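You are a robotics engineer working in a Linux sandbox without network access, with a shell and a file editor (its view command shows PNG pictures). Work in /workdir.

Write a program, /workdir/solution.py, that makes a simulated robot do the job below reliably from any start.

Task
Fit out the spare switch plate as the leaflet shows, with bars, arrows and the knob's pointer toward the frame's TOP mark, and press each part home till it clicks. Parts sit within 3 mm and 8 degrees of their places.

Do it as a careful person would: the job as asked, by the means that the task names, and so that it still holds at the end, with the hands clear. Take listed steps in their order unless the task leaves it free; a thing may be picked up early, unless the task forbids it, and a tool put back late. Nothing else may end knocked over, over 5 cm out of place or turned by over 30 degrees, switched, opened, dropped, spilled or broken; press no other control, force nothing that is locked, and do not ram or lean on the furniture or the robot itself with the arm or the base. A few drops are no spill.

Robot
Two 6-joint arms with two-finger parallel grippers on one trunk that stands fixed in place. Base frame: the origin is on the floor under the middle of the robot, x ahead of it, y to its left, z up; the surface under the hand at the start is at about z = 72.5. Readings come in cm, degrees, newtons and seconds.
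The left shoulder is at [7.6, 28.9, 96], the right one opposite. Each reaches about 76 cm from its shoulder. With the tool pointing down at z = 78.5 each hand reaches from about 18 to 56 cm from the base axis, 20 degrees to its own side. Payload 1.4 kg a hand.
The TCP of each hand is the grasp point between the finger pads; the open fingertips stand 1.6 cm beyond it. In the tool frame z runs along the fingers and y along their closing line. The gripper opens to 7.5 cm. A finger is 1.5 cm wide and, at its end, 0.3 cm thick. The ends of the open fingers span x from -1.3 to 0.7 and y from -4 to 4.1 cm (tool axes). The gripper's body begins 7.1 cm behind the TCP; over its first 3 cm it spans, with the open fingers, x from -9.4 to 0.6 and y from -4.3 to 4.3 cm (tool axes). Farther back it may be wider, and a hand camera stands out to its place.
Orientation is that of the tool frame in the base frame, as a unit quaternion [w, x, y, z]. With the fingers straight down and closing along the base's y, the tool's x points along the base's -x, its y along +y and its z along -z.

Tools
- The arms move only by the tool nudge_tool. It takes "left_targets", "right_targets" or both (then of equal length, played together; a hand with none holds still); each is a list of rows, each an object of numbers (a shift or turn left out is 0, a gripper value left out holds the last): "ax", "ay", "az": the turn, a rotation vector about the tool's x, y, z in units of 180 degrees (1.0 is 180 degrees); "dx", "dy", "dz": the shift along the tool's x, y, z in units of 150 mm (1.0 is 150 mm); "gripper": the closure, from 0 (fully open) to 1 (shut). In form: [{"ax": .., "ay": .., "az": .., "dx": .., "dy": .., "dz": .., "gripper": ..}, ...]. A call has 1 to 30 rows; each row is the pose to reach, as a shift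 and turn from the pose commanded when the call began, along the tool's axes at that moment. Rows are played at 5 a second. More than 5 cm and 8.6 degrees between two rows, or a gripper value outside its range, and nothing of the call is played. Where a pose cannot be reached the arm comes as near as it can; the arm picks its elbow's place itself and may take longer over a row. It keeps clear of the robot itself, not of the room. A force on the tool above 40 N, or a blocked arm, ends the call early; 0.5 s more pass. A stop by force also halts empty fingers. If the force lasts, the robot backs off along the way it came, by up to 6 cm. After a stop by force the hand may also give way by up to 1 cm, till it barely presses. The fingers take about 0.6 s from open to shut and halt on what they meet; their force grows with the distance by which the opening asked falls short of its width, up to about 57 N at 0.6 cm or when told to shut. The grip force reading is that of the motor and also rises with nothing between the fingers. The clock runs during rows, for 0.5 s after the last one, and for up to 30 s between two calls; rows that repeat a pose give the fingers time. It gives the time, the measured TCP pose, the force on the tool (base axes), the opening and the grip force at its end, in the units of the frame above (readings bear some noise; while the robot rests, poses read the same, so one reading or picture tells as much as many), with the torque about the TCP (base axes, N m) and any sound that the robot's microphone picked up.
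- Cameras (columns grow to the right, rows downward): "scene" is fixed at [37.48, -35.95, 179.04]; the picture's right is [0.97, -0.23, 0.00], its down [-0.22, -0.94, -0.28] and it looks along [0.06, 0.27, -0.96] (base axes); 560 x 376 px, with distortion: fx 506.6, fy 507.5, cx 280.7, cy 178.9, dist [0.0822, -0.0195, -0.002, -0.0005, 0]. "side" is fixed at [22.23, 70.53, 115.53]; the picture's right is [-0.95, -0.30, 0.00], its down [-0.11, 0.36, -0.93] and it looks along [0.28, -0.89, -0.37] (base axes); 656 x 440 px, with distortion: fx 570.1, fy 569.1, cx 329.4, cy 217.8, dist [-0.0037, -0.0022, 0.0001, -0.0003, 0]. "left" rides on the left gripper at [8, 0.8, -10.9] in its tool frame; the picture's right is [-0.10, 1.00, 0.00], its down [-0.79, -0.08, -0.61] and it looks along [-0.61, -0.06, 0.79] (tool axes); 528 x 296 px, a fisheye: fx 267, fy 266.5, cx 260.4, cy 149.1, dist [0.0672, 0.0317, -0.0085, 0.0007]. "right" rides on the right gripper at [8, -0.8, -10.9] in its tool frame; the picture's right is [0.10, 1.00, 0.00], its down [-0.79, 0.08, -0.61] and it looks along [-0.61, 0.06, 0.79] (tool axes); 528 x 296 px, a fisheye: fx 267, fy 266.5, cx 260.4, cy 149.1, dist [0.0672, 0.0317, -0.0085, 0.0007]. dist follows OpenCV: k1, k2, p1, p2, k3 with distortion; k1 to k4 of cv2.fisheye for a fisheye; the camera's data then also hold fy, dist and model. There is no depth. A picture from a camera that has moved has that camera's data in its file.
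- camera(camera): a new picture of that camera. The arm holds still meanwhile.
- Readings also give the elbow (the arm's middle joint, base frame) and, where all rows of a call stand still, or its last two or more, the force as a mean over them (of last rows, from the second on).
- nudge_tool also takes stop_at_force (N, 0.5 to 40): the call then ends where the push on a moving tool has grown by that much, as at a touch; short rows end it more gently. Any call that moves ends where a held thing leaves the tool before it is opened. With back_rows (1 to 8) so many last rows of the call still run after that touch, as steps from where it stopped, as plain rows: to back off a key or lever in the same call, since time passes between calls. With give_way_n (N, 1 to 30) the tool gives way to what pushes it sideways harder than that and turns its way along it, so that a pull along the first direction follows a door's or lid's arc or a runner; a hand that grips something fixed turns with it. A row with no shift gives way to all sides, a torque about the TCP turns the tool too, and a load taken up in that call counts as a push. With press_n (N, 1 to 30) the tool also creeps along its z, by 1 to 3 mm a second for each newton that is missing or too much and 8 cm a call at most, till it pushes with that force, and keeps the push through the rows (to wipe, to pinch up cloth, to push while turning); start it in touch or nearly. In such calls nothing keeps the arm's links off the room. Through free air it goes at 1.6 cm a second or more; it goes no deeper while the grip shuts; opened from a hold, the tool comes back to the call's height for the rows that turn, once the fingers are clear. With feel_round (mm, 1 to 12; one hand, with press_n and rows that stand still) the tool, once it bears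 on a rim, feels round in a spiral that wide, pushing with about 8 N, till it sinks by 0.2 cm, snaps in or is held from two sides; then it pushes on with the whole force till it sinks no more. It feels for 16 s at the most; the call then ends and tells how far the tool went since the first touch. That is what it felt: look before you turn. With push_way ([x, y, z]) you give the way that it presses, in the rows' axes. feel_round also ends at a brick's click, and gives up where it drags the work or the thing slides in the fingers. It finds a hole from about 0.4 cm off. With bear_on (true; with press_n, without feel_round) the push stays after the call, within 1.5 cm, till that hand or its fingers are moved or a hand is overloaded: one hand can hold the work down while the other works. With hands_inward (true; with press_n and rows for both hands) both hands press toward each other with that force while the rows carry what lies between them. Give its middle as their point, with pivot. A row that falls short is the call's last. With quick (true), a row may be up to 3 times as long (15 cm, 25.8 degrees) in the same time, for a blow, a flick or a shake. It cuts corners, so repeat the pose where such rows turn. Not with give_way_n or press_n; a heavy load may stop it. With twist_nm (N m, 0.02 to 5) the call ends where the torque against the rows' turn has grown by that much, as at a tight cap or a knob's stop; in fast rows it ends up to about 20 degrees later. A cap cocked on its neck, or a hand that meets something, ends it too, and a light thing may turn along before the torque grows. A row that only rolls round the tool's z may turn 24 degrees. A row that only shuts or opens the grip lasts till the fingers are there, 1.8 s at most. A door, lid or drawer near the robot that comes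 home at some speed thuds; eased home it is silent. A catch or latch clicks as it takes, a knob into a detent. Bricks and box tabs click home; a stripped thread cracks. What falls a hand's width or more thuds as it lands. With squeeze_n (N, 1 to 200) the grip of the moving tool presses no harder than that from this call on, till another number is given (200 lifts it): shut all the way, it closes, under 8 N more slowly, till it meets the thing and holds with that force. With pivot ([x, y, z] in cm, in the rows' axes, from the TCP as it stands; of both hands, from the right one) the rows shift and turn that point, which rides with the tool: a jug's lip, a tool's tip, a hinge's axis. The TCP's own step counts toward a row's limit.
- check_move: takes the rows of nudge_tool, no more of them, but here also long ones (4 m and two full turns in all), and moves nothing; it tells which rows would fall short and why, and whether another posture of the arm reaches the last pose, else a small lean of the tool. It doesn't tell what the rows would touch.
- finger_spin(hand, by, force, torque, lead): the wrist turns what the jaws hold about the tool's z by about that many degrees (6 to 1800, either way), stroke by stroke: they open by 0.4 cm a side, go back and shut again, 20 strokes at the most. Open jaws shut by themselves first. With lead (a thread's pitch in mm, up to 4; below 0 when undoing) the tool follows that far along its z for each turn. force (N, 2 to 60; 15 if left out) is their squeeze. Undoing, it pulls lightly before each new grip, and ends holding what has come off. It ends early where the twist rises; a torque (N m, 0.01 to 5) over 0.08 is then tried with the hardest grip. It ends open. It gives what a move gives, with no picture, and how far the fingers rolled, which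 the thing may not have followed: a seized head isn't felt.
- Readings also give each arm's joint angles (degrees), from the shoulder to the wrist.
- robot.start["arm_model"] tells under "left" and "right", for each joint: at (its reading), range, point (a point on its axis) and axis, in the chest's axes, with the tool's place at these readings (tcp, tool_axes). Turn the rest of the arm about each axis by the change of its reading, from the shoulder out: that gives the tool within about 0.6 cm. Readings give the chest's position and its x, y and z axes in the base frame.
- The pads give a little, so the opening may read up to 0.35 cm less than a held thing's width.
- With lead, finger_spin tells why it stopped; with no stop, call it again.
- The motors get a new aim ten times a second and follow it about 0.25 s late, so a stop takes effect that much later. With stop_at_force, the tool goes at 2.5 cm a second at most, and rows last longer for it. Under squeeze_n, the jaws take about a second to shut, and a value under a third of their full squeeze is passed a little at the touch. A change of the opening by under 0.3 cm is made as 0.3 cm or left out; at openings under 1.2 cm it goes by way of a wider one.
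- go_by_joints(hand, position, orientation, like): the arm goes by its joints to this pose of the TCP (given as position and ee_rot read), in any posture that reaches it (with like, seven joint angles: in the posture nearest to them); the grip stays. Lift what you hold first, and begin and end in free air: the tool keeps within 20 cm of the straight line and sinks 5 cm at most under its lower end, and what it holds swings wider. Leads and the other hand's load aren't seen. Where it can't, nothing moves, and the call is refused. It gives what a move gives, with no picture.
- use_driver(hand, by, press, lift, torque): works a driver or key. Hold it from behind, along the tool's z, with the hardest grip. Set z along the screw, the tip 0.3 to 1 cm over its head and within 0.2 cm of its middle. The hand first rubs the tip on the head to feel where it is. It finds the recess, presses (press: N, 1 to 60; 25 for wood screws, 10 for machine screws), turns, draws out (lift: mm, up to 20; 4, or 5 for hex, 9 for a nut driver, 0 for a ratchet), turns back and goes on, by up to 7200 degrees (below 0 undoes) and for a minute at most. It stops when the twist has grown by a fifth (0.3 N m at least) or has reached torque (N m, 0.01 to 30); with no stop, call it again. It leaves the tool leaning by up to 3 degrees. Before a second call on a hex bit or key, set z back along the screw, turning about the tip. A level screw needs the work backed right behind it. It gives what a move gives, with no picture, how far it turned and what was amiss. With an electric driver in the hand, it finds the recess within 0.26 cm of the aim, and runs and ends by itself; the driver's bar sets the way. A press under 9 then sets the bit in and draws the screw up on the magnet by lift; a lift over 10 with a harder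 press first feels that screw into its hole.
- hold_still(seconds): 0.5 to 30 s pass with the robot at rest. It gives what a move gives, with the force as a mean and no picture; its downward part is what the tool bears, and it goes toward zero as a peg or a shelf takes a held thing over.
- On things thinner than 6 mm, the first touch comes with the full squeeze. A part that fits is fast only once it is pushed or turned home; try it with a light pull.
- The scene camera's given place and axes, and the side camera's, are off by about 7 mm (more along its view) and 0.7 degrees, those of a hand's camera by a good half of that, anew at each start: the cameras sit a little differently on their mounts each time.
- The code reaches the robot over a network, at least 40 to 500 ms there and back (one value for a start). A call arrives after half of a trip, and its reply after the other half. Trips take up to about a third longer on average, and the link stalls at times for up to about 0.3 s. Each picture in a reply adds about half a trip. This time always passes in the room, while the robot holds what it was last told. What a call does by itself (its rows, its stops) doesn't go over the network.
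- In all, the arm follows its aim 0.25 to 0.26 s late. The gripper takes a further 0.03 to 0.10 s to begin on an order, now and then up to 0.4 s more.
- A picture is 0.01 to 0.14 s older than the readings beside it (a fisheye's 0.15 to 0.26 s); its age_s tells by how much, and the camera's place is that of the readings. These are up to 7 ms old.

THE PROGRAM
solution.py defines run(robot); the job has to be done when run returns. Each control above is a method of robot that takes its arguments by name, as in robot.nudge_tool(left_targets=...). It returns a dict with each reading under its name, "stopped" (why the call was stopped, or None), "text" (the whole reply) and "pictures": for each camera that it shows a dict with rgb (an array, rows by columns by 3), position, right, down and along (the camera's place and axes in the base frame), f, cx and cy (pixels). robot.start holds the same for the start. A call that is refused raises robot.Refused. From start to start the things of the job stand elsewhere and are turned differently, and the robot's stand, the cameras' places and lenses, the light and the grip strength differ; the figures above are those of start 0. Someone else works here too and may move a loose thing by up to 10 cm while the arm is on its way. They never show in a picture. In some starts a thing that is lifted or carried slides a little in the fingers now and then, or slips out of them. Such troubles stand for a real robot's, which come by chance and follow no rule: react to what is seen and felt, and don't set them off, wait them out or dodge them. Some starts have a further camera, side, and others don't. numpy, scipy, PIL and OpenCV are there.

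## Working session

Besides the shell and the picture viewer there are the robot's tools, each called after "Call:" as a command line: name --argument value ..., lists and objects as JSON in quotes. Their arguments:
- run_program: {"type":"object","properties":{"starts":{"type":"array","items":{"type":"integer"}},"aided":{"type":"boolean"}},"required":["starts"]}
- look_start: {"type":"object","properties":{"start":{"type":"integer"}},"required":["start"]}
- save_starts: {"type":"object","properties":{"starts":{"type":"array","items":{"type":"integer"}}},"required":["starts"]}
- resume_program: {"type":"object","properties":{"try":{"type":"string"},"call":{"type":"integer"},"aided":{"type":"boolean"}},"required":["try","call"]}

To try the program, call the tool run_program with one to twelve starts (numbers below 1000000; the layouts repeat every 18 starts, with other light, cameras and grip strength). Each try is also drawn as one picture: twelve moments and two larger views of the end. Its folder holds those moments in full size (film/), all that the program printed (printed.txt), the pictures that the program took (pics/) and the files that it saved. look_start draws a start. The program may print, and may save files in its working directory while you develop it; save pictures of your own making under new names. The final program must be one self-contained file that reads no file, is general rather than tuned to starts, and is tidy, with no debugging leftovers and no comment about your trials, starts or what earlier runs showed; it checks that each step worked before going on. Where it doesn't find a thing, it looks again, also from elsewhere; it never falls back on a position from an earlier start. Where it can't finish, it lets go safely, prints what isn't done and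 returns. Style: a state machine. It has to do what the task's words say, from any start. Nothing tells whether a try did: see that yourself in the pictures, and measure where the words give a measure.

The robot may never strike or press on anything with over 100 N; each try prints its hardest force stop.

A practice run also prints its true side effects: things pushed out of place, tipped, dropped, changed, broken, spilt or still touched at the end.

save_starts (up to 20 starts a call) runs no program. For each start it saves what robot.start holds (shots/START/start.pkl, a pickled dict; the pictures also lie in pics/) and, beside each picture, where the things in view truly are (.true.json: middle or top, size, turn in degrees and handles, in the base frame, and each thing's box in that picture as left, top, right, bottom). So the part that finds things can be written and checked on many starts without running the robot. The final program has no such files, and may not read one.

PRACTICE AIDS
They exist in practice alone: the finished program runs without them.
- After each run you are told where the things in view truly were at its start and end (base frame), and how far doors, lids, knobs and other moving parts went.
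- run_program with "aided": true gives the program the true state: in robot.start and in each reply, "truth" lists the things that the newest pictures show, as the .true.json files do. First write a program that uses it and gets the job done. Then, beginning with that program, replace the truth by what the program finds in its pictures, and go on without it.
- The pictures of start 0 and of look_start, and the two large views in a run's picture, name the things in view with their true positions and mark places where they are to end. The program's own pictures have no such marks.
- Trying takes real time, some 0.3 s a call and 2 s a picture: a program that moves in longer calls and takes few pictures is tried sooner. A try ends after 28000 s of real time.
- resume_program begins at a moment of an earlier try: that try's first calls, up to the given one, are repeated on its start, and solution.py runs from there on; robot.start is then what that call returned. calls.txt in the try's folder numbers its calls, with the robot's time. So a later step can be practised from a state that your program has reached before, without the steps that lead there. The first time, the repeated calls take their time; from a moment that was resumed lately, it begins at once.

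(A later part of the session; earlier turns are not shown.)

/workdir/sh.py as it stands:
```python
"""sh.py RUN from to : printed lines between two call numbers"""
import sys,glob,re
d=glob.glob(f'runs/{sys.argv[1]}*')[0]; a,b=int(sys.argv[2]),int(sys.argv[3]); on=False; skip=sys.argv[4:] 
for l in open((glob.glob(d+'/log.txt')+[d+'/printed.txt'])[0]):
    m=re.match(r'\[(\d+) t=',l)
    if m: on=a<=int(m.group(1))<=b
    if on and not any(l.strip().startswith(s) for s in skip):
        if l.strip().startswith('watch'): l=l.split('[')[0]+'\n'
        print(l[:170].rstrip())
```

Call:
run_program --starts '[128,146,75,93,76,47,48,49,50,52,53,63]'

```text
start 128: the program ran to its end; ended at 1810 s after 1019 calls; force stops 0; side effects: none; picture: runs/042_start128/film.png
truly, at the start (base frame, cm): socket module middle [50.1, -19.2, 74.1], turned 60.0 degrees; fan regulator middle [41.4, 19.8, 74.5], turned 29.0 degrees; blank module middle [73.0, 8.1, 73.5], turned -178.0 degrees; blue switch module middle [43.3, 4.2, 73.5], turned -85.0 degrees; blue barred rocker middle [70.2, -13.6, 74.6], turned -65.0 degrees; yellow switch module middle [74.5, 20.0, 73.5], turned 49.0 degrees; yellow barred rocker middle [65.9, -4.1, 74.6], turned -65.0 degrees; red switch module middle [58.9, 3.6, 73.5], turned -57.0 degrees; red barred rocker middle [68.1, -8.9, 74.6], turned -65.0 degrees; regulator knob middle [33.9, 20.8, 73.2], turned -62.0 degrees; socket guard middle [46.0, 10.9, 73.6], turned -60.0 degrees; plate cover middle [64.3, 24.4, 75.7], turned -86.0 degrees; cover rest middle [64.3, 24.4, 73.9], turned -86.0 degrees; rocker board middle [68.1, -8.9, 73.5], turned -65.0 degrees
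truly, at the end (base frame, cm): socket module middle [53.0, 29.5, 75.7], turned -90.0 degrees; fan regulator middle [53.0, 22.8, 76.2], turned -90.0 degrees; blank module middle [53.0, 14.9, 75.7], turned 90.0 degrees; blue switch module middle [53.0, 26.2, 75.9], turned -89.0 degrees; blue barred rocker middle [53.0, 26.2, 77.7], turned -89.0 degrees; yellow switch module middle [53.0, 19.4, 75.9], turned 91.0 degrees; yellow barred rocker middle [53.0, 19.4, 77.7], turned -90.0 degrees; red switch module middle [53.0, 17.2, 75.9], turned 90.0 degrees; red barred rocker middle [53.0, 17.2, 77.7], turned -90.0 degrees; regulator knob middle [53.0, 22.8, 78.1], turned -88.0 degrees; socket guard middle [53.0, 29.5, 77.7], turned -89.0 degrees; plate cover middle [53.0, 22.8, 76.9], turned -90.0 degrees
yellow switch @237: sv lk gr FETCH(242) lk gr ca sd lk(292) gr(295) ca in pr * ck
blank @413: sv lk gr ca sd lk gr ca sd(459) lk(464) gr(467) ca(479) in pr * ck
None @1016: FIN(1016) <The switch plate is fitted out.>

start 146: the program ran to its end; ended at 2123 s after 1193 calls; force stops 0; side effects: none; picture: runs/042_start146/film.png
truly, at the start (base frame, cm): socket module middle [50.1, -19.2, 74.1], turned 60.0 degrees; fan regulator middle [41.4, 19.8, 74.5], turned 29.0 degrees; blank module middle [73.0, 8.1, 73.5], turned -178.0 degrees; blue switch module middle [43.3, 4.2, 73.5], turned -85.0 degrees; blue barred rocker middle [70.2, -13.6, 74.6], turned -65.0 degrees; yellow switch module middle [74.5, 20.0, 73.5], turned 49.0 degrees; yellow barred rocker middle [65.9, -4.1, 74.6], turned -65.0 degrees; red switch module middle [58.9, 3.6, 73.5], turned -57.0 degrees; red barred rocker middle [68.1, -8.9, 74.6], turned -65.0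 degrees; regulator knob middle [33.9, 20.8, 73.2], turned -62.0 degrees; socket guard middle [46.0, 10.9, 73.6], turned -60.0 degrees; plate cover middle [64.3, 24.4, 75.7], turned -86.0 degrees; cover rest middle [64.3, 24.4, 73.9], turned -86.0 degrees; rocker board middle [68.1, -8.9, 73.5], turned -65.0 degrees
truly, at the end (base frame, cm): socket module middle [53.0, 29.5, 75.7], turned -90.0 degrees; fan regulator middle [53.0, 22.8, 76.2], turned -90.0 degrees; blank module middle [53.0, 14.9, 75.7], turned 90.0 degrees; blue switch module middle [53.0, 26.1, 75.9], turned -89.0 degrees; blue barred rocker middle [53.0, 26.1, 77.7], turned -90.0 degrees; yellow switch module middle [53.0, 19.4, 75.9], turned -90.0 degrees; yellow barred rocker middle [53.0, 19.4, 77.7], turned -91.0 degrees; red switch module middle [53.0, 17.2, 75.9], turned 89.0 degrees; red barred rocker middle [53.0, 17.2, 77.7], turned -89.0 degrees; regulator knob middle [53.0, 22.8, 78.1], turned -91.0 degrees; socket guard middle [53.0, 29.5, 77.7], turned -88.0 degrees; plate cover middle [53.0, 22.8, 76.9], turned -90.0 degrees
yellow switch @226: sv lk gr FETCH(231) lk gr FETCH(246) lk(263) gr(266) FETCH(266) lk(284) gr(287) FETCH(287) lk(299) gr(302) FETCH(302) lk(318) gr(321) FETCH(321) lk(333) gr(336) ca sd lk(361) gr(364) ca sd(381) lk(386) gr(389) ca(401) in pr * ck
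red switch @438: sv lk gr ca sd lk gr ca in pr {512 {'stopped in row 2 (left hand)': 'the arm was blocked (hand on} ck pr(517) * ck(529)
blank @533: sv lk gr ca ca sd lk gr ca(580) sd(585) lk(590) gr(593) ca(605) in pr * ck
guard @1003: sv lk gr ca ga in ca ga(1054) in(1070) pr * ck
knob @1098: sv lk gr ca ga in ca ga(1149) in(1159) pr * ck
None @1190: FIN(1190) <The switch plate is fitted out.>

start 75: the program ran to its end; ended at 2168 s after 1290 calls; force stops 0; side effects: none; picture: runs/042_start75/film.png
truly, at the start (base frame, cm): socket module middle [53.8, -17.2, 74.1], turned -89.0 degrees; fan regulator middle [43.0, -2.2, 74.5], turned -136.0 degrees; blank module middle [57.8, -25.5, 73.5], turned 16.0 degrees; blue switch module middle [34.0, -18.8, 73.5], turned -40.0 degrees; blue barred rocker middle [64.9, -34.6, 74.6], turned -96.0 degrees; yellow switch module middle [50.0, -27.7, 73.5], turned -50.0 degrees; yellow barred rocker middle [66.0, -24.3, 74.6], turned -96.0 degrees; red switch module middle [36.4, -41.2, 73.5], turned 45.0 degrees; red barred rocker middle [65.4, -29.4, 74.6], turned -96.0 degrees; regulator knob middle [48.1, 26.9, 73.2], turned -166.0 degrees; socket guard middle [60.5, -10.7, 73.6], turned -150.0 degrees; plate cover middle [64.1, 6.7, 75.7], turned -85.0 degrees; rocker board middle [65.4, -29.4, 73.5], turned -96.0 degrees; cover rest middle [64.1, 6.7, 73.9], turned -85.0 degrees
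truly, at the end (base frame, cm): socket module middle [53.0, 9.5, 75.7], turned -90.0 degrees; fan regulator middle [53.0, 2.8, 76.2], turned -91.0 degrees; blank module middle [53.0, -5.1, 75.7], turned -90.0 degrees; blue switch module middle [53.0, 6.1, 75.9], turned -90.0 degrees; blue barred rocker middle [53.0, 6.1, 77.7], turned -90.0 degrees; yellow switch module middle [53.0, -0.6, 75.9], turned -90.0 degrees; yellow barred rocker middle [53.0, -0.6, 77.7], turned -90.0 degrees; red switch module middle [53.0, -2.8, 75.9], turned -91.0 degrees; red barred rocker middle [53.0, -2.8, 77.7], turned -91.0 degrees; regulator knob middle [53.0, 2.8, 78.1], turned -87.0 degrees; socket guard middle [53.0, 9.5, 77.7], turned -91.0 degrees; plate cover middle [53.0, 2.8, 76.9], turned -90.0 degrees
blue switch @180: sv lk gr ca sd lk gr ca in pr {257 {'stopped in row 2 (left hand)': 'the arm was blocked (hand on} ck pr(262) * ck(273)
blank @376: sv lk gr ca in ca in(415) ca(427) sd lk gr ca(452) in(459) pr * ck
yellow rocker @645: sv lk gr ca ga in ca ga(719) in(730) ca(742) ga(747) in(758) ca(769) sd lk gr ca(796) ga(804) in(815) ca(828) ga(833) in(844) pr * ck
guard @967: sv lk gr ca sd lk gr ca ga in ca(1043) ga(1050) in(1061) ca(1081) sd(1087) lk(1092) gr(1095) ca(1106) ga(1111) in(1131) ca(1146) sd(1152) lk(1157) gr(1160) ca(1172) ga(1177) in(1193) pr * ck
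None @1287: FIN(1287) <The switch plate is fitted out.>

start 93: the program ran to its end; ended at 2150 s after 1108 calls; force stops 0; side effects: none; picture: runs/042_start93/film.png
truly, at the start (base frame, cm): socket module middle [53.8, -17.2, 74.1], turned -89.0 degrees; fan regulator middle [43.0, -2.2, 74.5], turned -136.0 degrees; blank module middle [57.8, -25.5, 73.5], turned 16.0 degrees; blue switch module middle [34.0, -18.8, 73.5], turned -40.0 degrees; blue barred rocker middle [64.9, -34.6, 74.6], turned -96.0 degrees; yellow switch module middle [50.0, -27.7, 73.5], turned -50.0 degrees; yellow barred rocker middle [66.0, -24.3, 74.6], turned -96.0 degrees; red switch module middle [36.4, -41.2, 73.5], turned 45.0 degrees; red barred rocker middle [65.4, -29.4, 74.6], turned -96.0 degrees; regulator knob middle [48.1, 26.9, 73.2], turned -166.0 degrees; socket guard middle [60.5, -10.7, 73.6], turned -150.0 degrees; plate cover middle [64.1, 6.7, 75.7], turned -85.0 degrees; rocker board middle [65.4, -29.4, 73.5], turned -96.0 degrees; cover rest middle [64.1, 6.7, 73.9], turned -85.0 degrees
truly, at the end (base frame, cm): socket module middle [53.0, 9.5, 75.7], turned -90.0 degrees; fan regulator middle [53.0, 2.8, 76.2], turned -90.0 degrees; blank module middle [53.0, -5.1, 75.7], turned -90.0 degrees; blue switch module middle [53.0, 6.2, 75.9], turned 91.0 degrees; blue barred rocker middle [53.0, 6.2, 77.7], turned -90.0 degrees; yellow switch module middle [53.0, -0.6, 75.9], turned -89.0 degrees; yellow barred rocker middle [53.0, -0.6, 77.7], turned -89.0 degrees; red switch module middle [53.0, -2.8, 75.9], turned -90.0 degrees; red barred rocker middle [53.0, -2.9, 77.7], turned -90.0 degrees; regulator knob middle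 [53.0, 2.8, 78.1], turned -89.0 degrees; socket guard middle [53.0, 9.5, 77.7], turned -90.0 degrees; plate cover middle [53.0, 2.8, 76.9], turned -90.0 degrees
regulator @124: sv lk gr ca ca ca(150) ca(156) ca(163) ca(170) ca(176) sd lk gr ca(201) in pr * ck
blue switch @237: sv lk gr ca ca in pr * ck
blank @407: sv lk gr ca in ca in(447) ca(458) sd lk gr ca(482) in(487) pr * ck
knob @957: sv lk gr ca ga in ca ga(1010) in(1021) ca(1034) sd lk gr ca(1059) ga(1064) in(1077) pr * ck
None @1105: FIN(1105) <The switch plate is fitted out.>

start 76: the program ran to its end; ended at 1805 s after 1118 calls; force stops 0; side effects: none; picture: runs/042_start76/film.png
truly, at the start (base frame, cm): socket module middle [45.4, -14.7, 74.1], turned -114.0 degrees; fan regulator middle [49.7, 22.7, 74.5], turned -161.0 degrees; blank module middle [37.5, -31.6, 73.5], turned -94.0 degrees; blue switch module middle [67.2, -12.5, 73.5], turned -43.0 degrees; blue barred rocker middle [67.4, -36.6, 74.6], turned -97.0 degrees; yellow switch module middle [48.0, -30.7, 73.5], turned 150.0 degrees; yellow barred rocker middle [68.6, -26.3, 74.6], turned -97.0 degrees; red switch module middle [33.3, -12.1, 73.5], turned -28.0 degrees; red barred rocker middle [68.0, -31.4, 74.6], turned -97.0 degrees; regulator knob middle [55.8, 18.4, 73.2], turned -14.0 degrees; socket guard middle [33.3, -40.6, 73.6], turned -178.0 degrees; plate cover middle [62.1, 7.4, 75.7], turned -96.0 degrees; cover rest middle [62.1, 7.4, 73.9], turned -96.0 degrees; rocker board middle [68.0, -31.4, 73.5], turned -97.0 degrees
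truly, at the end (base frame, cm): socket module middle [48.0, 9.5, 75.7], turned -90.0 degrees; fan regulator middle [48.0, 2.8, 76.2], turned -90.0 degrees; blank module middle [48.0, -5.1, 75.7], turned -90.0 degrees; blue switch module middle [48.0, 6.2, 75.9], turned 90.0 degrees; blue barred rocker middle [48.0, 6.2, 77.7], turned -89.0 degrees; yellow switch module middle [48.0, -0.6, 75.9], turned 91.0 degrees; yellow barred rocker middle [48.0, -0.6, 77.7], turned -90.0 degrees; red switch module middle [48.0, -2.8, 75.9], turned -91.0 degrees; red barred rocker middle [48.0, -2.8, 77.7], turned -92.0 degrees; regulator knob middle [48.0, 2.8, 78.1], turned -88.0 degrees; socket guard middle [48.0, 9.5, 77.7], turned -90.0 degrees; plate cover middle [48.0, 2.8, 76.9], turned -90.0 degrees
blue switch @178: sv lk gr ca sd lk gr ca sd(228) lk(233) gr(236) ca(247) in pr * ck
yellow switch @282: sv lk gr ca sd lk gr ca in ca(339) sd(345) lk(350) gr(353) ca(365) in(370) pr * ck
red switch @398: sv lk gr ca sd lk gr ca in ca(457) in(462) pr * ck
yellow rocker @683: sv lk gr ca ga in ca sd lk gr ca(760) ga(765) in(775) pr ck gr(802) ca(816) ga(821) in(833) pr(849) * ck(860)
None @1115: FIN(1115) <The switch plate is fitted out.>

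start 47: the program ran to its end; ended at 1846 s after 956 calls; force stops 0; side effects: none; picture: runs/042_start47/film.png
truly, at the start (base frame, cm): socket module middle [46.8, -18.1, 74.1], turned -155.0 degrees; fan regulator middle [51.6, 26.1, 74.5], turned 147.0 degrees; blank module middle [41.9, -30.1, 73.5], turned 66.0 degrees; blue switch module middle [67.2, -11.3, 73.5], turned -21.0 degrees; blue barred rocker middle [66.3, -32.9, 74.6], turned -100.0 degrees; yellow switch module middle [54.9, -24.2, 73.5], turned 44.0 degrees; yellow barred rocker middle [68.1, -22.7, 74.6], turned -100.0 degrees; red switch module middle [31.1, -23.4, 73.5], turned -74.0 degrees; red barred rocker middle [67.2, -27.8, 74.6], turned -100.0 degrees; regulator knob middle [33.1, 19.4, 73.2], turned -11.0 degrees; socket guard middle [36.8, -4.3, 73.6], turned 14.0 degrees; plate cover middle [61.6, 6.8, 75.7], turned -100.0 degrees; cream towel middle [61.4, -58.7, 74.3], its own corners [[50.8, -63.3, 73.0], [59.9, -66.4, 73.0], [73.3, -70.0, 72.9], [52.8, -59.1, 78.2]], 32% lying open; cover rest middle [61.6, 6.8, 73.9], turned -100.0 degrees
truly, at the end (base frame, cm): socket module middle [48.0, 14.5, 75.7], turned -90.0 degrees; fan regulator middle [48.0, 7.8, 76.2], turned -90.0 degrees; blank module middle [48.0, -0.1, 75.7], turned -90.0 degrees; blue switch module middle [48.0, 11.2, 75.9], turned -89.0 degrees; blue barred rocker middle [48.0, 11.2, 77.7], turned -90.0 degrees; yellow switch module middle [48.0, 4.4, 75.9], turned -90.0 degrees; yellow barred rocker middle [48.0, 4.4, 77.7], turned -91.0 degrees; red switch module middle [48.0, 2.2, 75.9], turned -90.0 degrees; red barred rocker middle [48.0, 2.2, 77.7], turned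 -92.0 degrees; regulator knob middle [48.0, 7.8, 78.1], turned -89.0 degrees; socket guard middle [48.0, 14.5, 77.7], turned -89.0 degrees; plate cover middle [48.0, 7.8, 76.9], turned -90.0 degrees
blue switch @174: sv lk gr ca ca sd lk gr ca(223) in pr * ck
blank @411: sv lk gr ca sd lk gr ca ca(458) sd(464) lk(469) gr(472) ca(483) in pr * ck
None @953: FIN(953) <The switch plate is fitted out.>

start 48: the program ran to its end; ended at 1967 s after 1003 calls; force stops 0; side effects: none; picture: runs/042_start48/film.png
truly, at the start (base frame, cm): socket module middle [61.3, -37.0, 74.1], turned 53.0 degrees; fan regulator middle [34.5, 5.2, 74.5], turned 138.0 degrees; blank module middle [64.0, -12.7, 73.5], turned 119.0 degrees; blue switch module middle [30.5, -13.1, 73.5], turned -89.0 degrees; blue barred rocker middle [52.1, -35.8, 74.6], turned -84.0 degrees; yellow switch module middle [69.5, -31.5, 73.5], turned 42.0 degrees; yellow barred rocker middle [51.0, -25.5, 74.6], turned -84.0 degrees; red switch module middle [42.3, -14.8, 73.5], turned 53.0 degrees; red barred rocker middle [51.5, -30.6, 74.6], turned -84.0 degrees; regulator knob middle [45.6, 35.8, 73.2], turned 12.0 degrees; socket guard middle [60.9, -5.4, 73.6], turned 36.0 degrees; plate cover middle [63.0, 11.6, 75.7], turned -95.0 degrees; rocker board middle [51.5, -30.6, 73.5], turned -84.0 degrees; cover rest middle [63.0, 11.6, 73.9], turned -95.0 degrees
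truly, at the end (base frame, cm): socket module middle [48.0, 14.5, 75.7], turned -91.0 degrees; fan regulator middle [48.0, 7.8, 76.2], turned -91.0 degrees; blank module middle [48.0, -0.1, 75.7], turned 90.0 degrees; blue switch module middle [48.0, 11.2, 75.9], turned 90.0 degrees; blue barred rocker middle [48.0, 11.2, 77.7], turned -89.0 degrees; yellow switch module middle [48.0, 4.4, 75.9], turned -90.0 degrees; yellow barred rocker middle [48.0, 4.4, 77.7], turned -90.0 degrees; red switch module middle [48.0, 2.2, 75.9], turned -91.0 degrees; red barred rocker middle [48.0, 2.2, 77.7], turned -91.0 degrees; regulator knob middle [48.0, 7.8, 78.1], turned -86.0 degrees; socket guard middle [48.0, 14.5, 77.7], turned -88.0 degrees; plate cover middle [48.0, 7.8, 76.9], turned -90.0 degrees
socket @48: sv lk sv(56) lk gr ca <socket: stopped in row 6 (right hand): the held thing left the tool> RECOVER(79) sv(81) lk(86) gr ca sd lk(111) gr(114) ca(126) sd(132) lk(137) gr(140) ca(151) in(156) pr * ck
yellow switch @285: sv lk gr ca ca sd lk gr ca(336) in pr * ck
blank @445: sv lk gr ca sd lk gr sv(481) lk(487) sv(490) lk(495) gr(498) ca sd(514) lk(519) gr(523) ca(534) in pr * ck
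None @1000: FIN(1000) <The switch plate is fitted out.>

start 49: the program ran to its end; ended at 1680 s after 925 calls; force stops 0; side effects: none; picture: runs/042_start49/film.png
truly, at the start (base frame, cm): socket module middle [32.2, -9.2, 74.1], turned -7.0 degrees; fan regulator middle [54.8, 46.2, 74.5], turned 12.0 degrees; blank module middle [30.5, 4.2, 73.5], turned 74.0 degrees; blue switch module middle [55.0, 11.7, 73.5], turned -51.0 degrees; blue barred rocker middle [67.6, -13.6, 74.6], turned -78.0 degrees; yellow switch module middle [37.7, 19.6, 73.5], turned 30.0 degrees; yellow barred rocker middle [65.4, -3.4, 74.6], turned -78.0 degrees; red switch module middle [69.3, 6.2, 73.5], turned -164.0 degrees; red barred rocker middle [66.5, -8.5, 74.6], turned -78.0 degrees; regulator knob middle [29.9, 28.8, 73.2], turned 128.0 degrees; socket guard middle [44.2, 10.3, 73.6], turned 38.0 degrees; plate cover middle [60.0, 28.5, 75.7], turned -90.0 degrees; cover rest middle [60.0, 28.5, 73.9], turned -90.0 degrees; cream towel middle [61.4, -38.7, 74.3], its own corners [[50.8, -43.3, 73.0], [59.9, -46.4, 73.0], [73.3, -50.0, 72.9], [52.8, -39.1, 78.2]], 32% lying open
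truly, at the end (base frame, cm): socket module middle [48.0, 34.5, 75.7], turned -90.0 degrees; fan regulator middle [48.0, 27.8, 76.2], turned -90.0 degrees; blank module middle [48.0, 19.9, 75.7], turned 90.0 degrees; blue switch module middle [48.0, 31.2, 75.9], turned -89.0 degrees; blue barred rocker middle [48.0, 31.2, 77.7], turned -89.0 degrees; yellow switch module middle [48.0, 24.4, 75.9], turned -89.0 degrees; yellow barred rocker middle [48.0, 24.4, 77.7], turned -90.0 degrees; red switch module middle [48.0, 22.2, 75.9], turned -90.0 degrees; red barred rocker middle [48.0, 22.2, 77.7], turned -90.0 degrees; regulator knob middle [48.0, 27.8, 78.1], turned -94.0 degrees; socket guard middle [48.0, 34.5, 77.7], turned -90.0 degrees; plate cover middle [48.0, 27.8, 76.9], turned -90.0 degrees
cover @432: sv lk gr ca in pr ck pr(486) ck(501) pr(504) * ck(518)
None @922: FIN(922) <The switch plate is fitted out.>

start 50: the program ran to its end; ended at 1688 s after 1012 calls; force stops 0; side effects: none; picture: runs/042_start50/film.png
truly, at the start (base frame, cm): socket module middle [52.5, -20.8, 74.1], turned 5.0 degrees; fan regulator middle [40.5, 21.1, 74.5], turned -167.0 degrees; blank module middle [34.7, -35.6, 73.5], turned -152.0 degrees; blue switch module middle [50.9, -29.2, 73.5], turned 119.0 degrees; blue barred rocker middle [64.0, -31.6, 74.6], turned -77.0 degrees; yellow switch module middle [60.9, -11.3, 73.5], turned 99.0 degrees; yellow barred rocker middle [61.7, -21.4, 74.6], turned -77.0 degrees; red switch module middle [34.6, -4.7, 73.5], turned 121.0 degrees; red barred rocker middle [62.8, -26.5, 74.6], turned -77.0 degrees; regulator knob middle [37.3, 29.8, 73.2], turned -40.0 degrees; socket guard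 middle [50.3, -8.1, 73.6], turned 65.0 degrees; plate cover middle [60.5, 9.8, 75.7], turned -107.0 degrees; cover rest middle [60.5, 9.8, 73.9], turned -107.0 degrees; cream towel middle [61.4, -58.7, 74.3], its own corners [[50.8, -63.3, 73.0], [59.9, -66.4, 73.0], [73.3, -70.0, 72.9], [52.8, -59.1, 78.2]], 32% lying open
truly, at the end (base frame, cm): socket module middle [48.0, 14.5, 75.7], turned -90.0 degrees; fan regulator middle [48.0, 7.8, 76.2], turned -90.0 degrees; blank module middle [48.0, -0.1, 75.7], turned -90.0 degrees; blue switch module middle [48.0, 11.1, 75.9], turned -90.0 degrees; blue barred rocker middle [48.0, 11.1, 77.7], turned -90.0 degrees; yellow switch module middle [48.0, 4.4, 75.9], turned 91.0 degrees; yellow barred rocker middle [48.0, 4.4, 77.7], turned -89.0 degrees; red switch module middle [48.0, 2.2, 75.9], turned -90.0 degrees; red barred rocker middle [48.0, 2.2, 77.7], turned -91.0 degrees; regulator knob middle [48.0, 7.8, 78.1], turned -86.0 degrees; socket guard middle [48.0, 14.5, 77.7], turned -90.0 degrees; plate cover middle [48.0, 7.8, 76.9], turned -90.0 degrees
blue switch @173: sv lk gr ca sd lk gr ca in pr * ck pr(251) ck(266)
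yellow switch @269: sv lk gr ca sd lk gr ca sd(318) lk(323) gr(326) ca(337) in pr * ck
red switch @372: sv lk gr ca ca sd lk gr ca(420) in pr * ck
knob @921: sv lk gr ca ga in ca ga(971) in(981) pr * ck
None @1009: FIN(1009) <The switch plate is fitted out.>

start 52: the program ran to its end; ended at 1694 s after 1021 calls; force stops 0; side effects: none; picture: runs/042_start52/film.png
truly, at the start (base frame, cm): socket module middle [52.3, -33.9, 74.1], turned 98.0 degrees; fan regulator middle [37.8, 0.0, 74.5], turned -28.0 degrees; blank module middle [44.0, -21.9, 73.5], turned -75.0 degrees; blue switch module middle [36.3, -13.9, 73.5], turned 32.0 degrees; blue barred rocker middle [62.8, -36.4, 74.6], turned -90.0 degrees; yellow switch module middle [59.5, -18.9, 73.5], turned -160.0 degrees; yellow barred rocker middle [62.8, -26.0, 74.6], turned -90.0 degrees; red switch module middle [73.5, -32.9, 73.5], turned 1.0 degrees; red barred rocker middle [62.8, -31.2, 74.6], turned -90.0 degrees; regulator knob middle [43.0, 20.3, 73.2], turned 150.0 degrees; socket guard middle [52.0, -16.3, 73.6], turned -54.0 degrees; plate cover middle [61.3, 4.8, 75.7], turned -92.0 degrees; rocker board middle [62.8, -31.2, 73.5], turned -90.0 degrees; cover rest middle [61.3, 4.8, 73.9], turned -92.0 degrees
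truly, at the end (base frame, cm): socket module middle [48.0, 9.5, 75.7], turned -90.0 degrees; fan regulator middle [48.0, 2.8, 76.2], turned -90.0 degrees; blank module middle [48.0, -5.1, 75.7], turned -90.0 degrees; blue switch module middle [48.0, 6.2, 75.9], turned 91.0 degrees; blue barred rocker middle [48.0, 6.2, 77.7], turned -89.0 degrees; yellow switch module middle [48.0, -0.6, 75.9], turned -91.0 degrees; yellow barred rocker middle [48.0, -0.6, 77.7], turned -91.0 degrees; red switch module middle [48.0, -2.8, 75.9], turned 90.0 degrees; red barred rocker middle [48.0, -2.8, 77.7], turned -91.0 degrees; regulator knob middle [48.0, 2.8, 78.1], turned -94.0 degrees; socket guard middle [48.0, 9.5, 77.7], turned -89.0 degrees; plate cover middle [48.0, 2.8, 76.9], turned -90.0 degrees
yellow switch @249: sv lk gr ca sd lk gr ca sd(297) lk(302) gr(305) ca(316) in pr * ck
blank @431: sv lk gr ca in ca sd lk gr ca(491) in(496) pr * ck pr(524) {537 {'stopped in row 2 (right hand)': 'the arm was blocked (hand o} ck(539)
red rocker @734: sv lk gr ca sd lk gr ca ga in ca(820) ga(825) in(840) pr * ck
None @1018: FIN(1018) <The switch plate is fitted out.>

start 53: the program ran to its end; ended at 1624 s after 937 calls; force stops 0; side effects: none; picture: runs/042_start53/film.png
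truly, at the start (base frame, cm): socket module middle [51.2, -15.3, 74.1], turned 165.0 degrees; fan regulator middle [34.5, 13.5, 74.5], turned 164.0 degrees; blank module middle [29.1, -19.0, 73.5], turned 8.0 degrees; blue switch module middle [43.5, -15.7, 73.5], turned -79.0 degrees; blue barred rocker middle [52.5, -36.6, 74.6], turned -58.0 degrees; yellow switch module middle [38.6, 2.7, 73.5], turned -48.0 degrees; yellow barred rocker middle [47.0, -27.8, 74.6], turned -58.0 degrees; red switch module middle [58.7, -9.6, 73.5], turned 33.0 degrees; red barred rocker middle [49.8, -32.2, 74.6], turned -58.0 degrees; regulator knob middle [38.7, 33.3, 73.2], turned -122.0 degrees; socket guard middle [26.9, -1.8, 73.6], turned -25.0 degrees; plate cover middle [61.0, 15.7, 75.7], turned -79.0 degrees; cover rest middle [61.0, 15.7, 73.9], turned -79.0 degrees; rocker board middle [49.8, -32.2, 73.5], turned -58.0 degrees
truly, at the end (base frame, cm): socket module middle [48.0, 14.5, 75.7], turned -90.0 degrees; fan regulator middle [48.0, 7.8, 76.2], turned -89.0 degrees; blank module middle [48.0, -0.1, 75.7], turned 90.0 degrees; blue switch module middle [48.0, 11.1, 75.9], turned 90.0 degrees; blue barred rocker middle [48.0, 11.1, 77.7], turned -90.0 degrees; yellow switch module middle [48.0, 4.4, 75.9], turned 91.0 degrees; yellow barred rocker middle [48.0, 4.4, 77.7], turned -89.0 degrees; red switch module middle [48.0, 2.2, 75.9], turned 90.0 degrees; red barred rocker middle [48.0, 2.2, 77.7], turned -90.0 degrees; regulator knob middle [48.0, 7.8, 78.1], turned -93.0 degrees; socket guard middle [48.0, 14.5, 77.7], turned -89.0 degrees; plate cover middle [48.0, 7.8, 76.9], turned -90.0 degrees; rocker board middle [49.7, -32.1, 73.5], turned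 -58.0 degrees
yellow switch @234: sv lk gr ca ca in pr * ck
blank @365: sv lk gr ca sd lk gr ca sd(413) lk(418) gr(421) ca(432) in pr * ck
None @934: FIN(934) <The switch plate is fitted out.>

start 63: the program ran to its end; ended at 1588 s after 989 calls; force stops 0; side effects: none; picture: runs/042_start63/film.png
truly, at the start (base frame, cm): socket module middle [37.8, 9.5, 74.1], turned 118.0 degrees; fan regulator middle [54.6, 30.0, 74.5], turned -115.0 degrees; blank module middle [41.0, -21.8, 73.5], turned 110.0 degrees; blue switch module middle [38.3, -6.4, 73.5], turned 89.0 degrees; blue barred rocker middle [56.7, -33.0, 74.6], turned -109.0 degrees; yellow switch module middle [36.9, -31.9, 73.5], turned -164.0 degrees; yellow barred rocker middle [60.1, -23.1, 74.6], turned -109.0 degrees; red switch module middle [32.6, -14.2, 73.5], turned -110.0 degrees; red barred rocker middle [58.4, -28.0, 74.6], turned -109.0 degrees; regulator knob middle [48.0, 26.5, 73.2], turned 127.0 degrees; socket guard middle [55.2, -15.0, 73.6], turned -22.0 degrees; plate cover middle [59.3, 7.7, 75.7], turned -89.0 degrees; cover rest middle [59.3, 7.7, 73.9], turned -89.0 degrees; rocker board middle [58.4, -28.0, 73.5], turned -109.0 degrees
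truly, at the end (base frame, cm): socket module middle [48.0, 14.5, 75.7], turned -90.0 degrees; fan regulator middle [48.0, 7.8, 76.2], turned -90.0 degrees; blank module middle [48.0, -0.1, 75.7], turned -90.0 degrees; blue switch module middle [48.0, 11.2, 75.9], turned 90.0 degrees; blue barred rocker middle [48.0, 11.2, 77.7], turned -90.0 degrees; yellow switch module middle [48.0, 4.4, 75.9], turned 91.0 degrees; yellow barred rocker middle [48.0, 4.4, 77.7], turned -89.0 degrees; red switch module middle [48.0, 2.2, 75.9], turned -91.0 degrees; red barred rocker middle [48.0, 2.2, 77.8], turned -90.0 degrees; regulator knob middle [48.0, 7.8, 78.1], turned -88.0 degrees; socket guard middle [48.0, 14.5, 77.7], turned -88.0 degrees; plate cover middle [48.0, 7.8, 76.9], turned -90.0 degrees
blue rocker @502: sv lk gr ca sd lk gr ca ga in ca(577) ga(583) in(593) ca(604) ga(610) in(620) ca(632) sd(637) lk(642) gr(645) ca(660) ga(665) in(676) pr * ck
None @986: FIN(986) <The switch plate is fitted out.>
```

```bash
cd /workdir; grep -n "ODD" runs/042_start63/log.txt; n=$(grep "red rocker survey" runs/042_start63/log.txt | head -1 | sed 's/\[\([0-9]*\).*/\1/'); python3 sh.py 042_start63 $n $((n+85)) recheck around camera settle bearing
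```

```text
61:    ODD 95 {'heard': 'snap'}
104:    ODD 143 {'heard': 'snap'}
163:    ODD 220 {'heard': 'snap'}
222:    ODD 295 {'heard': 'snap'}
281:    ODD 369 {'heard': 'snap'}
341:    ODD 444 {'heard': 'snap'}
384:    ODD 497 {'heard': 'snap'}
538:    ODD 698 {'heard': 'snap'}
591:    ODD 766 {'heard': 'snap'}
642:    ODD 830 {'heard': 'snap'}
709:    ODD 914 {'heard': 'snap'}
763:    ODD 981 {'heard': 'snap'}
[771 t=1219 cpu=114] yellow rocker choose
[771 t=1219 cpu=114] red rocker survey
[774 t=1224 cpu=114] red rocker look
    observe red rocker [('red rocker', 0.56, 0.88), ('red rocker', 0.59, 0.87)]
[777 t=1229 cpu=115] red rocker grasp
    pick right 4.4 [  0.91  68.44  46.65  58.97  15.81 -66.77] [-0.09 -0.    0.37] [-0.26 -0.   -0.97]
    observe red rocker [('red rocker', 0.87, 0.99)]
    gripped [-0.1  -0.04 -0.15] 4.3
[790 t=1251 cpu=116] red rocker carry
    held [0.86, 0.83] [ 0.03 -0.02  0.04  0.49  1.21 -0.42] 4.3
    held [0.41, 0.42] [-0.01  0.02 -0.01  0.33  0.22  0.02] 4.3
[795 t=1257 cpu=117] red rocker gauge
    watch True 0.92 87
    watch True 0.92 106
    watch True 0.77 106
    seen [ 0.19 -0.28  0.36  0.52  0.35  0.12] [-2.8, -1.3, 1.1]
[805 t=1272 cpu=118] red rocker insert
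    watch True 0.93 89
    watch True 1.0 101
    hover [ 0.09  0.   -0.05  0.09 -0.63 -0.16]
    on [ 0.22 -0.28  0.32  4.73  9.36 -0.6 ] [3.2, 1.9, 1.6]
    watch True 0.71 100
    seen [-0.07  0.11  0.19 -1.12  0.1  -0.47] [-3.9, -3.3, 1.9]
[822 t=1298 cpu=120] red rocker press
    tips right [ 36.85  64.27  46.15  56.62  12.83 -38.97]
    in line or loose [(0.9, 0.92), (0.9, 0.91)] [ 0.01 -0.01  0.16 -0.62 -3.02 -1.2 ] [-0.13  0.05  0.01 -0.79 -2.01 -0.89]
    inspect red rocker 0.9 0.92 133 [ 0.01 -0.    0.17 -0.67 -3.1  -1.06]
    press 5 [47.22  2.71 78.04] [-3.0, -2.2, 4.2] 0
    ODD 830 {'heard': 'snap'}
    press 11 [47.21  2.63 77.75] [-8.4, -5.7, 8.7] 1
[832 t=1313 cpu=123] red rocker check
    in line or loose [(0.96, 0.94), (0.95, 0.95)] [-0.02 -0.02  0.23 -1.74  2.35  0.02] [-0.16  0.06 -0.19 -0.58 -2.22 -0.89]
    inspect red rocker 0.96 0.94 145 [-0.01 -0.02  0.24 -1.8   2.28  0.06]
[835 t=1316 cpu=126] red rocker choose
[835 t=1316 cpu=126] guard survey
[837 t=1320 cpu=126] guard look
    observe guard [('guard', 0.84, 0.92), ('guard', 0.84, 0.92)]
[840 t=1324 cpu=126] guard grasp
    pick right 0.52 [14.99 72.55 40.42 60.48 -2.69 38.95] [0.08 0.   1.36] [ 0.13  0.   -0.99]
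    observe guard [('guard', 1.03, 0.97)]
    gripped [-0.07  0.08 -0.04] 0.5
[851 t=1347 cpu=127] guard carry
    held [0.9, 0.87] [ 0.09 -0.01  0.07  0.17  0.19  1.33] 0.5
    held [0.68, 0.72] [ 0.01 -0.03  0.01 -0.6  -0.05 -0.13] 0.5
[856 t=1354 cpu=128] guard set_down
```

View /workdir/runs/042_start63/film.png

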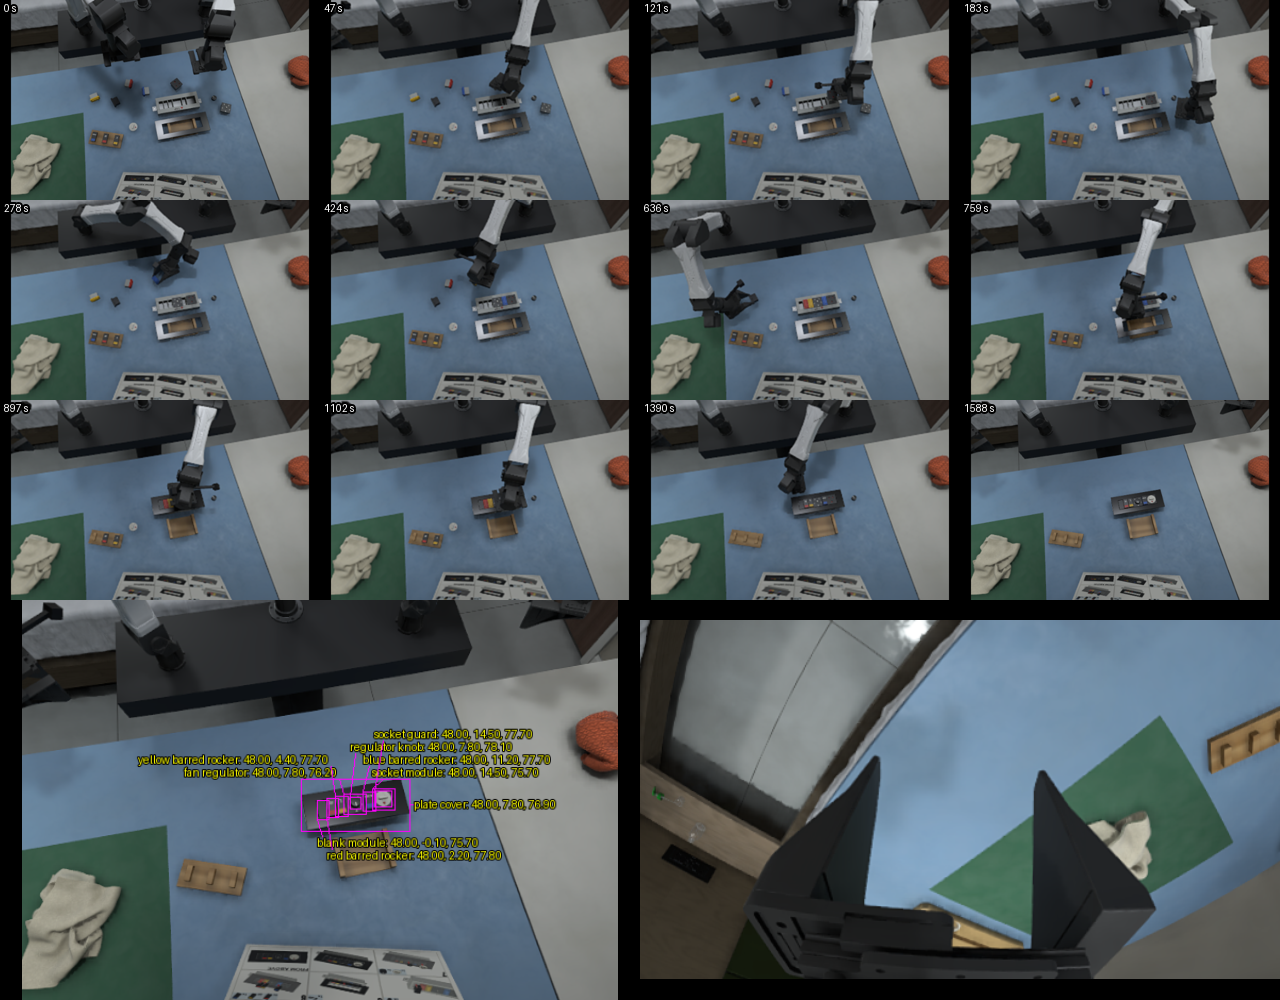

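```bash
cd /workdir; cat > t52.py <<'EOF'
# per part: force at the click, and height seen before / after the press
import glob,re,sys,numpy as np,collections
rows=collections.defaultdict(list)
for d in sorted(sum((glob.glob(f'runs/{r}_start*/log.txt') for r in sys.argv[1:]),[])):
    name=st=None; before=force=None
    for l in open(d):
        m=re.match(r'\[(\d+) t=(\d+) cpu=(\d+)\] (.*) (\w+)$',l)
        if m: name,st=m.group(4),m.group(5)
        s=l.strip()
        if s.startswith('inspect'):
            v=[float(x) for x in s.split('[')[1].strip(']').split()]
            if st=='press': before=v
            elif force: rows[name.split()[-1]].append((force,before[2],v[2],np.hypot(*v[3:5]),d[5:-8],name)); force=None
        if s.startswith('press') and s.endswith(' 1'): force=int(s.split()[1])
for k,r in rows.items():
    print(k,len(r),'force',sorted(collections.Counter(x[0] for x in r).items()),'after z pct',np.percentile([x[2] for x in r],[5,25,50,75,95,100]).round(2),'before',np.percentile([x[1] for x in r],[5,50,95]).round(2))
print(sorted(rows['rocker'],key=lambda x:-x[2])[:8])
print([x for x in rows['rocker'] if 'start63' in x[4]])
EOF
python3 t52.py 042 041; grep -h "red barred\|77.8" runs/042_start63/*.txt | head -3; ls runs/042_start63/pics | tail -12
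```

```text
socket 24 force [(16, 4), (20, 16), (24, 4)] after z pct [0.09 0.1  0.11 0.13 0.14 0.15] before [0.2  0.24 0.29]
regulator 24 force [(16, 5), (20, 16), (24, 3)] after z pct [0.02 0.03 0.05 0.06 0.09 0.12] before [0.12 0.18 0.21]
switch 67 force [(20, 24), (24, 38), (27, 4), (30, 1)] after z pct [0.04 0.09 0.12 0.19 0.26 0.32] before [1.43 1.56 1.77]
blank 22 force [(20, 10), (24, 10), (27, 2)] after z pct [0.01 0.03 0.11 0.18 0.23 0.3 ] before [1.5  1.6  1.68]
cover 21 force [(16, 1), (20, 11), (24, 6), (27, 2), (30, 1)] after z pct [-0.1   0.01  0.04  0.07  0.15  0.18] before [-0.08  0.2   0.25]
rocker 62 force [(11, 8), (16, 26), (20, 27), (24, 1)] after z pct [-0.07  0.01  0.05  0.09  0.2   0.29] before [0.07 0.18 0.36]
guard 20 force [(16, 7), (20, 12), (24, 1)] after z pct [-0.08 -0.05 -0.02  0.01  0.04  0.09] before [0.02 0.08 0.16]
knob 20 force [(11, 2), (16, 6), (20, 10), (24, 2)] after z pct [-0.1  -0.06 -0.03 -0.02  0.    0.02] before [0.01 0.08 0.13]
[(16, 0.4, 0.29, np.float64(3.7252248254300038), '042_start52', 'red rocker'), (16, 0.41, 0.28, np.float64(3.717324306540929), '042_start76', 'red rocker'), (11, 0.17, 0.24, np.float64(2.904892424858449), '042_start63', 'red rocker'), (20, 0.29, 0.2, np.float64(4.14030192135791), '041_start60', 'red rocker'), (16, 0.18, 0.19, np.float64(0.9108786966440702), '041_start87', 'red rocker'), (11, 0.3, 0.19, np.float64(3.4535344214297328), '042_start48', 'red rocker'), (11, 0.24, 0.19, np.float64(1.0340696301506973), '042_start75', 'blue rocker'), (11, 0.25, 0.16, np.float64(4.442071588797281), '041_start45', 'red rocker')]
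[(16, 0.19, 0.05, np.float64(0.5882176467941097), '042_start63', 'blue rocker'), (16, 0.26, 0.02, np.float64(1.2525174649480941), '042_start63', 'yellow rocker'), (11, 0.17, 0.24, np.float64(2.904892424858449), '042_start63', 'red rocker')]
742 1177.8 s hold_still
    press 11 [47.19  0.77 77.83] [-2.9, -1.2, 9.3] 0
    press 16 [46.94 11.73 77.8 ] [-1.8, 0.7, 15.3] 1
967_left.json
967_left.png
977_left.json
977_left.png
979_scene.json
979_scene.png
982_left.json
982_left.png
987_left.json
987_left.png
999_left.json
999_left.png
```

```bash
cd /workdir; python3 sh.py 042_start93 124 201 recheck around camera settle bearing; python3 sh.py 042_start48 465 500 around camera settle bearing; grep -h "arm was blocked" runs/042*/log.txt | cut -c1-260; python3 sh.py 042_start146 500 530 recheck around camera settle bearing
```

```text
[124 t=243 cpu=19] socket choose
[124 t=243 cpu=19] regulator survey
[126 t=245 cpu=19] regulator look
    observe regulator [('regulator', 0.9, 0.85), ('regulator', 0.9, 0.85)]
[129 t=250 cpu=21] regulator grasp
    pick left 4.41 [-39.89  50.31  84.57  26.78  -1.45   6.77] [ 0.   -0.65  2.07] [ 0.    0.38 -0.92]
    observe regulator [('regulator', 0.86, 0.86)]
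    gripped [ 0.02 -0.05 -0.09] 4.34
[140 t=278 cpu=22] regulator carry
    held [0.82, 0.82] [-0.08  0.02  0.07  0.68  0.79  0.35] 4.34
    held [0.56, 0.56] [ -0.87  -1.28  -0.24 -32.45  -3.95 -84.33] 4.34
[145 t=284 cpu=23] regulator carry
    held [0.6, 0.61] [-0.04 -0.03  0.05 -0.94 -0.57 -0.62] 4.34
    held [0.86, 0.9] [-1.07  0.77  1.02 32.19  4.86 85.01] 4.34
[150 t=292 cpu=24] regulator carry
    held [0.88, 0.88] [-0.01  0.02  0.02  0.5   0.11  0.25] 4.34
    held [0.49, 0.56] [ -0.85  -1.36  -0.36 -31.62  -3.24 -84.07] 4.34
[156 t=301 cpu=25] regulator carry
    held [0.6, 0.6] [-0.03 -0.06  0.03 -0.71 -0.72 -0.65] 4.34
    held [0.56, 0.86] [-1.07  0.73  1.08 31.77  4.09 84.93] 4.34
[163 t=312 cpu=27] regulator carry
    held [0.83, 0.84] [-0.01  0.    0.01  0.09 -0.02  0.04] 4.34
    held [0.68, 0.67] [ 0.21 -0.01 -0.35 -0.85 -1.54 -0.31] 4.34
[170 t=323 cpu=28] regulator carry
    held [0.66, 0.66] [ 0.03 -0.01 -0.06 -0.76 -0.23 -0.46] 4.34
    held [0.8, 0.76] [-0.22  0.03  0.4   1.57  1.72  0.82] 4.34
[176 t=332 cpu=29] regulator carry
    held [0.72, 0.72] [-0.01  0.02  0.03  0.49 -0.05  0.28] 4.34
    held [0.72, 0.72] [-0.01  0.01  0.02  0.16 -0.02  0.18] 4.34
[181 t=338 cpu=30] regulator set_down
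[186 t=346 cpu=30] regulator look
    observe regulator [('regulator', 0.79, 0.82), ('regulator', 0.79, 0.82)]
[190 t=351 cpu=31] regulator grasp
    pick left 4.47 [-31.93  55.97  77.75  57.46 -12.05 -61.5 ] [-0.84  0.    2.  ] [ 0.26  0.   -0.97]
    observe regulator [('regulator', 0.98, 0.92)]
    gripped [ 0.01 -0.01  0.08] 4.42
[201 t=378 cpu=32] regulator carry
    held [0.96, 0.98] [-0.12  0.    0.09  0.01  0.68 -0.12] 4.42
    held [0.64, 0.63] [-0.02 -0.01  0.01 -0.02 -0.07  0.21] 4.42
[468 t=932 cpu=74] blank set_down
[473 t=940 cpu=74] blank look
    observe blank [('blank', 0.84, 0.99), ('blank', 0.27, 0.27)]
[476 t=943 cpu=75] blank grasp
    pick right 4.47 [ 44.18  35.41 136.88 -38.21  12.73 -13.14] [-0.09  0.    2.36] [ 0.61  0.   -0.79]
    observe blank [('blank', 0.32, 0.77)]
[481 t=956 cpu=76] blank survey
    recheck knob:0.6/0.04 knob:0.63/0.04 yellow rocker:0.69/0.02 yellow rocker:0.7/0.02
    blank 0.674398496020924
[487 t=967 cpu=77] blank look
    observe blank [('blank', 0.29, 0.32), ('blank', 0.21, 0.35)]
[490 t=975 cpu=78] blank survey
    recheck knob:0.6/0.08 knob:0.63/0.02 yellow rocker:0.69/0.02 yellow rocker:0.72/0.01
    blank 0.626856742253791
[495 t=986 cpu=79] blank look
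    observe blank [('blank', 0.25, 0.17), ('blank', 0.83, 0.9)]
[498 t=994 cpu=80] blank grasp
    pick left 4.47 [-62.19  65.89  69.23  64.71  24.92  50.66] [0.08 0.   2.52] [ 0.79  0.   -0.61]
    observe blank [('blank', 0.93, 0.99)]
    gripped [ 0.07  0.21 -0.23] 4.42
    ODD 512 {'stopped in row 2 (left hand)': 'the arm was blocked (hand on something outside); the commanded pose is now the measured one'}
    ODD 537 {'stopped in row 2 (right hand)': 'the arm was blocked (hand on something outside); the commanded pose is now the measured one'}
    ODD 257 {'stopped in row 2 (left hand)': 'the arm was blocked (hand on something outside); the commanded pose is now the measured one'}
    ODD 296 {'heard': 'snap', 'stopped in row 2 (left hand)': 'the arm was blocked (hand on something outside); the commanded pose is now the measured one'}
[514 t=936 cpu=90] red switch check
    in line or loose [(0.52, 0.75), (0.51, 0.73)] [ 0.02 -0.09  1.41 -5.29 -0.11 -1.05] [ 0.09 -0.02  1.44 -5.09 -0.88 -1.15]
    inspect red switch 0.52 0.73 176 [ 0.03 -0.07  1.41 -4.61 -0.36 -1.76]
[517 t=939 cpu=91] red switch press
    tips left [ -12.33   56.05   63.61   61.55    7.03 -100.63]
    in line or loose [(0.51, 0.73), (0.55, 0.77)] [ 0.04 -0.06  1.41 -4.44 -0.32 -1.44] [ 0.03 -0.03  1.38 -5.85 -0.52 -0.54]
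    inspect red switch 0.51 0.72 178 [ 0.04 -0.06  1.41 -3.96 -0.46 -1.93]
    press 5 [52.19 16.79 78.22] [2.4, -0.3, 9.6] 0
    press 11 [52.08 16.87 77.98] [-5.6, 1.0, 12.2] 0
    press 16 [52.07 16.94 77.86] [-1.4, 0.4, 18.9] 0
    press 20 [51.84 16.87 77.68] [3.2, -1.2, 22.8] 0
    ODD 527 {'heard': 'snap'}
    press 24 [51.86 16.91 77.01] [-2.7, 1.0, 24.6] 1
[529 t=956 cpu=92] red switch check
    in line or loose [(0.59, 0.78), (0.58, 0.77)] [-0.16  0.    0.22  0.37  4.98 -0.8 ] [-0.24 -0.16  0.18 -2.83  5.92  0.74]
    inspect red switch 0.59 0.78 217 [-0.16  0.01  0.22  0.43  4.98 -0.83]
```

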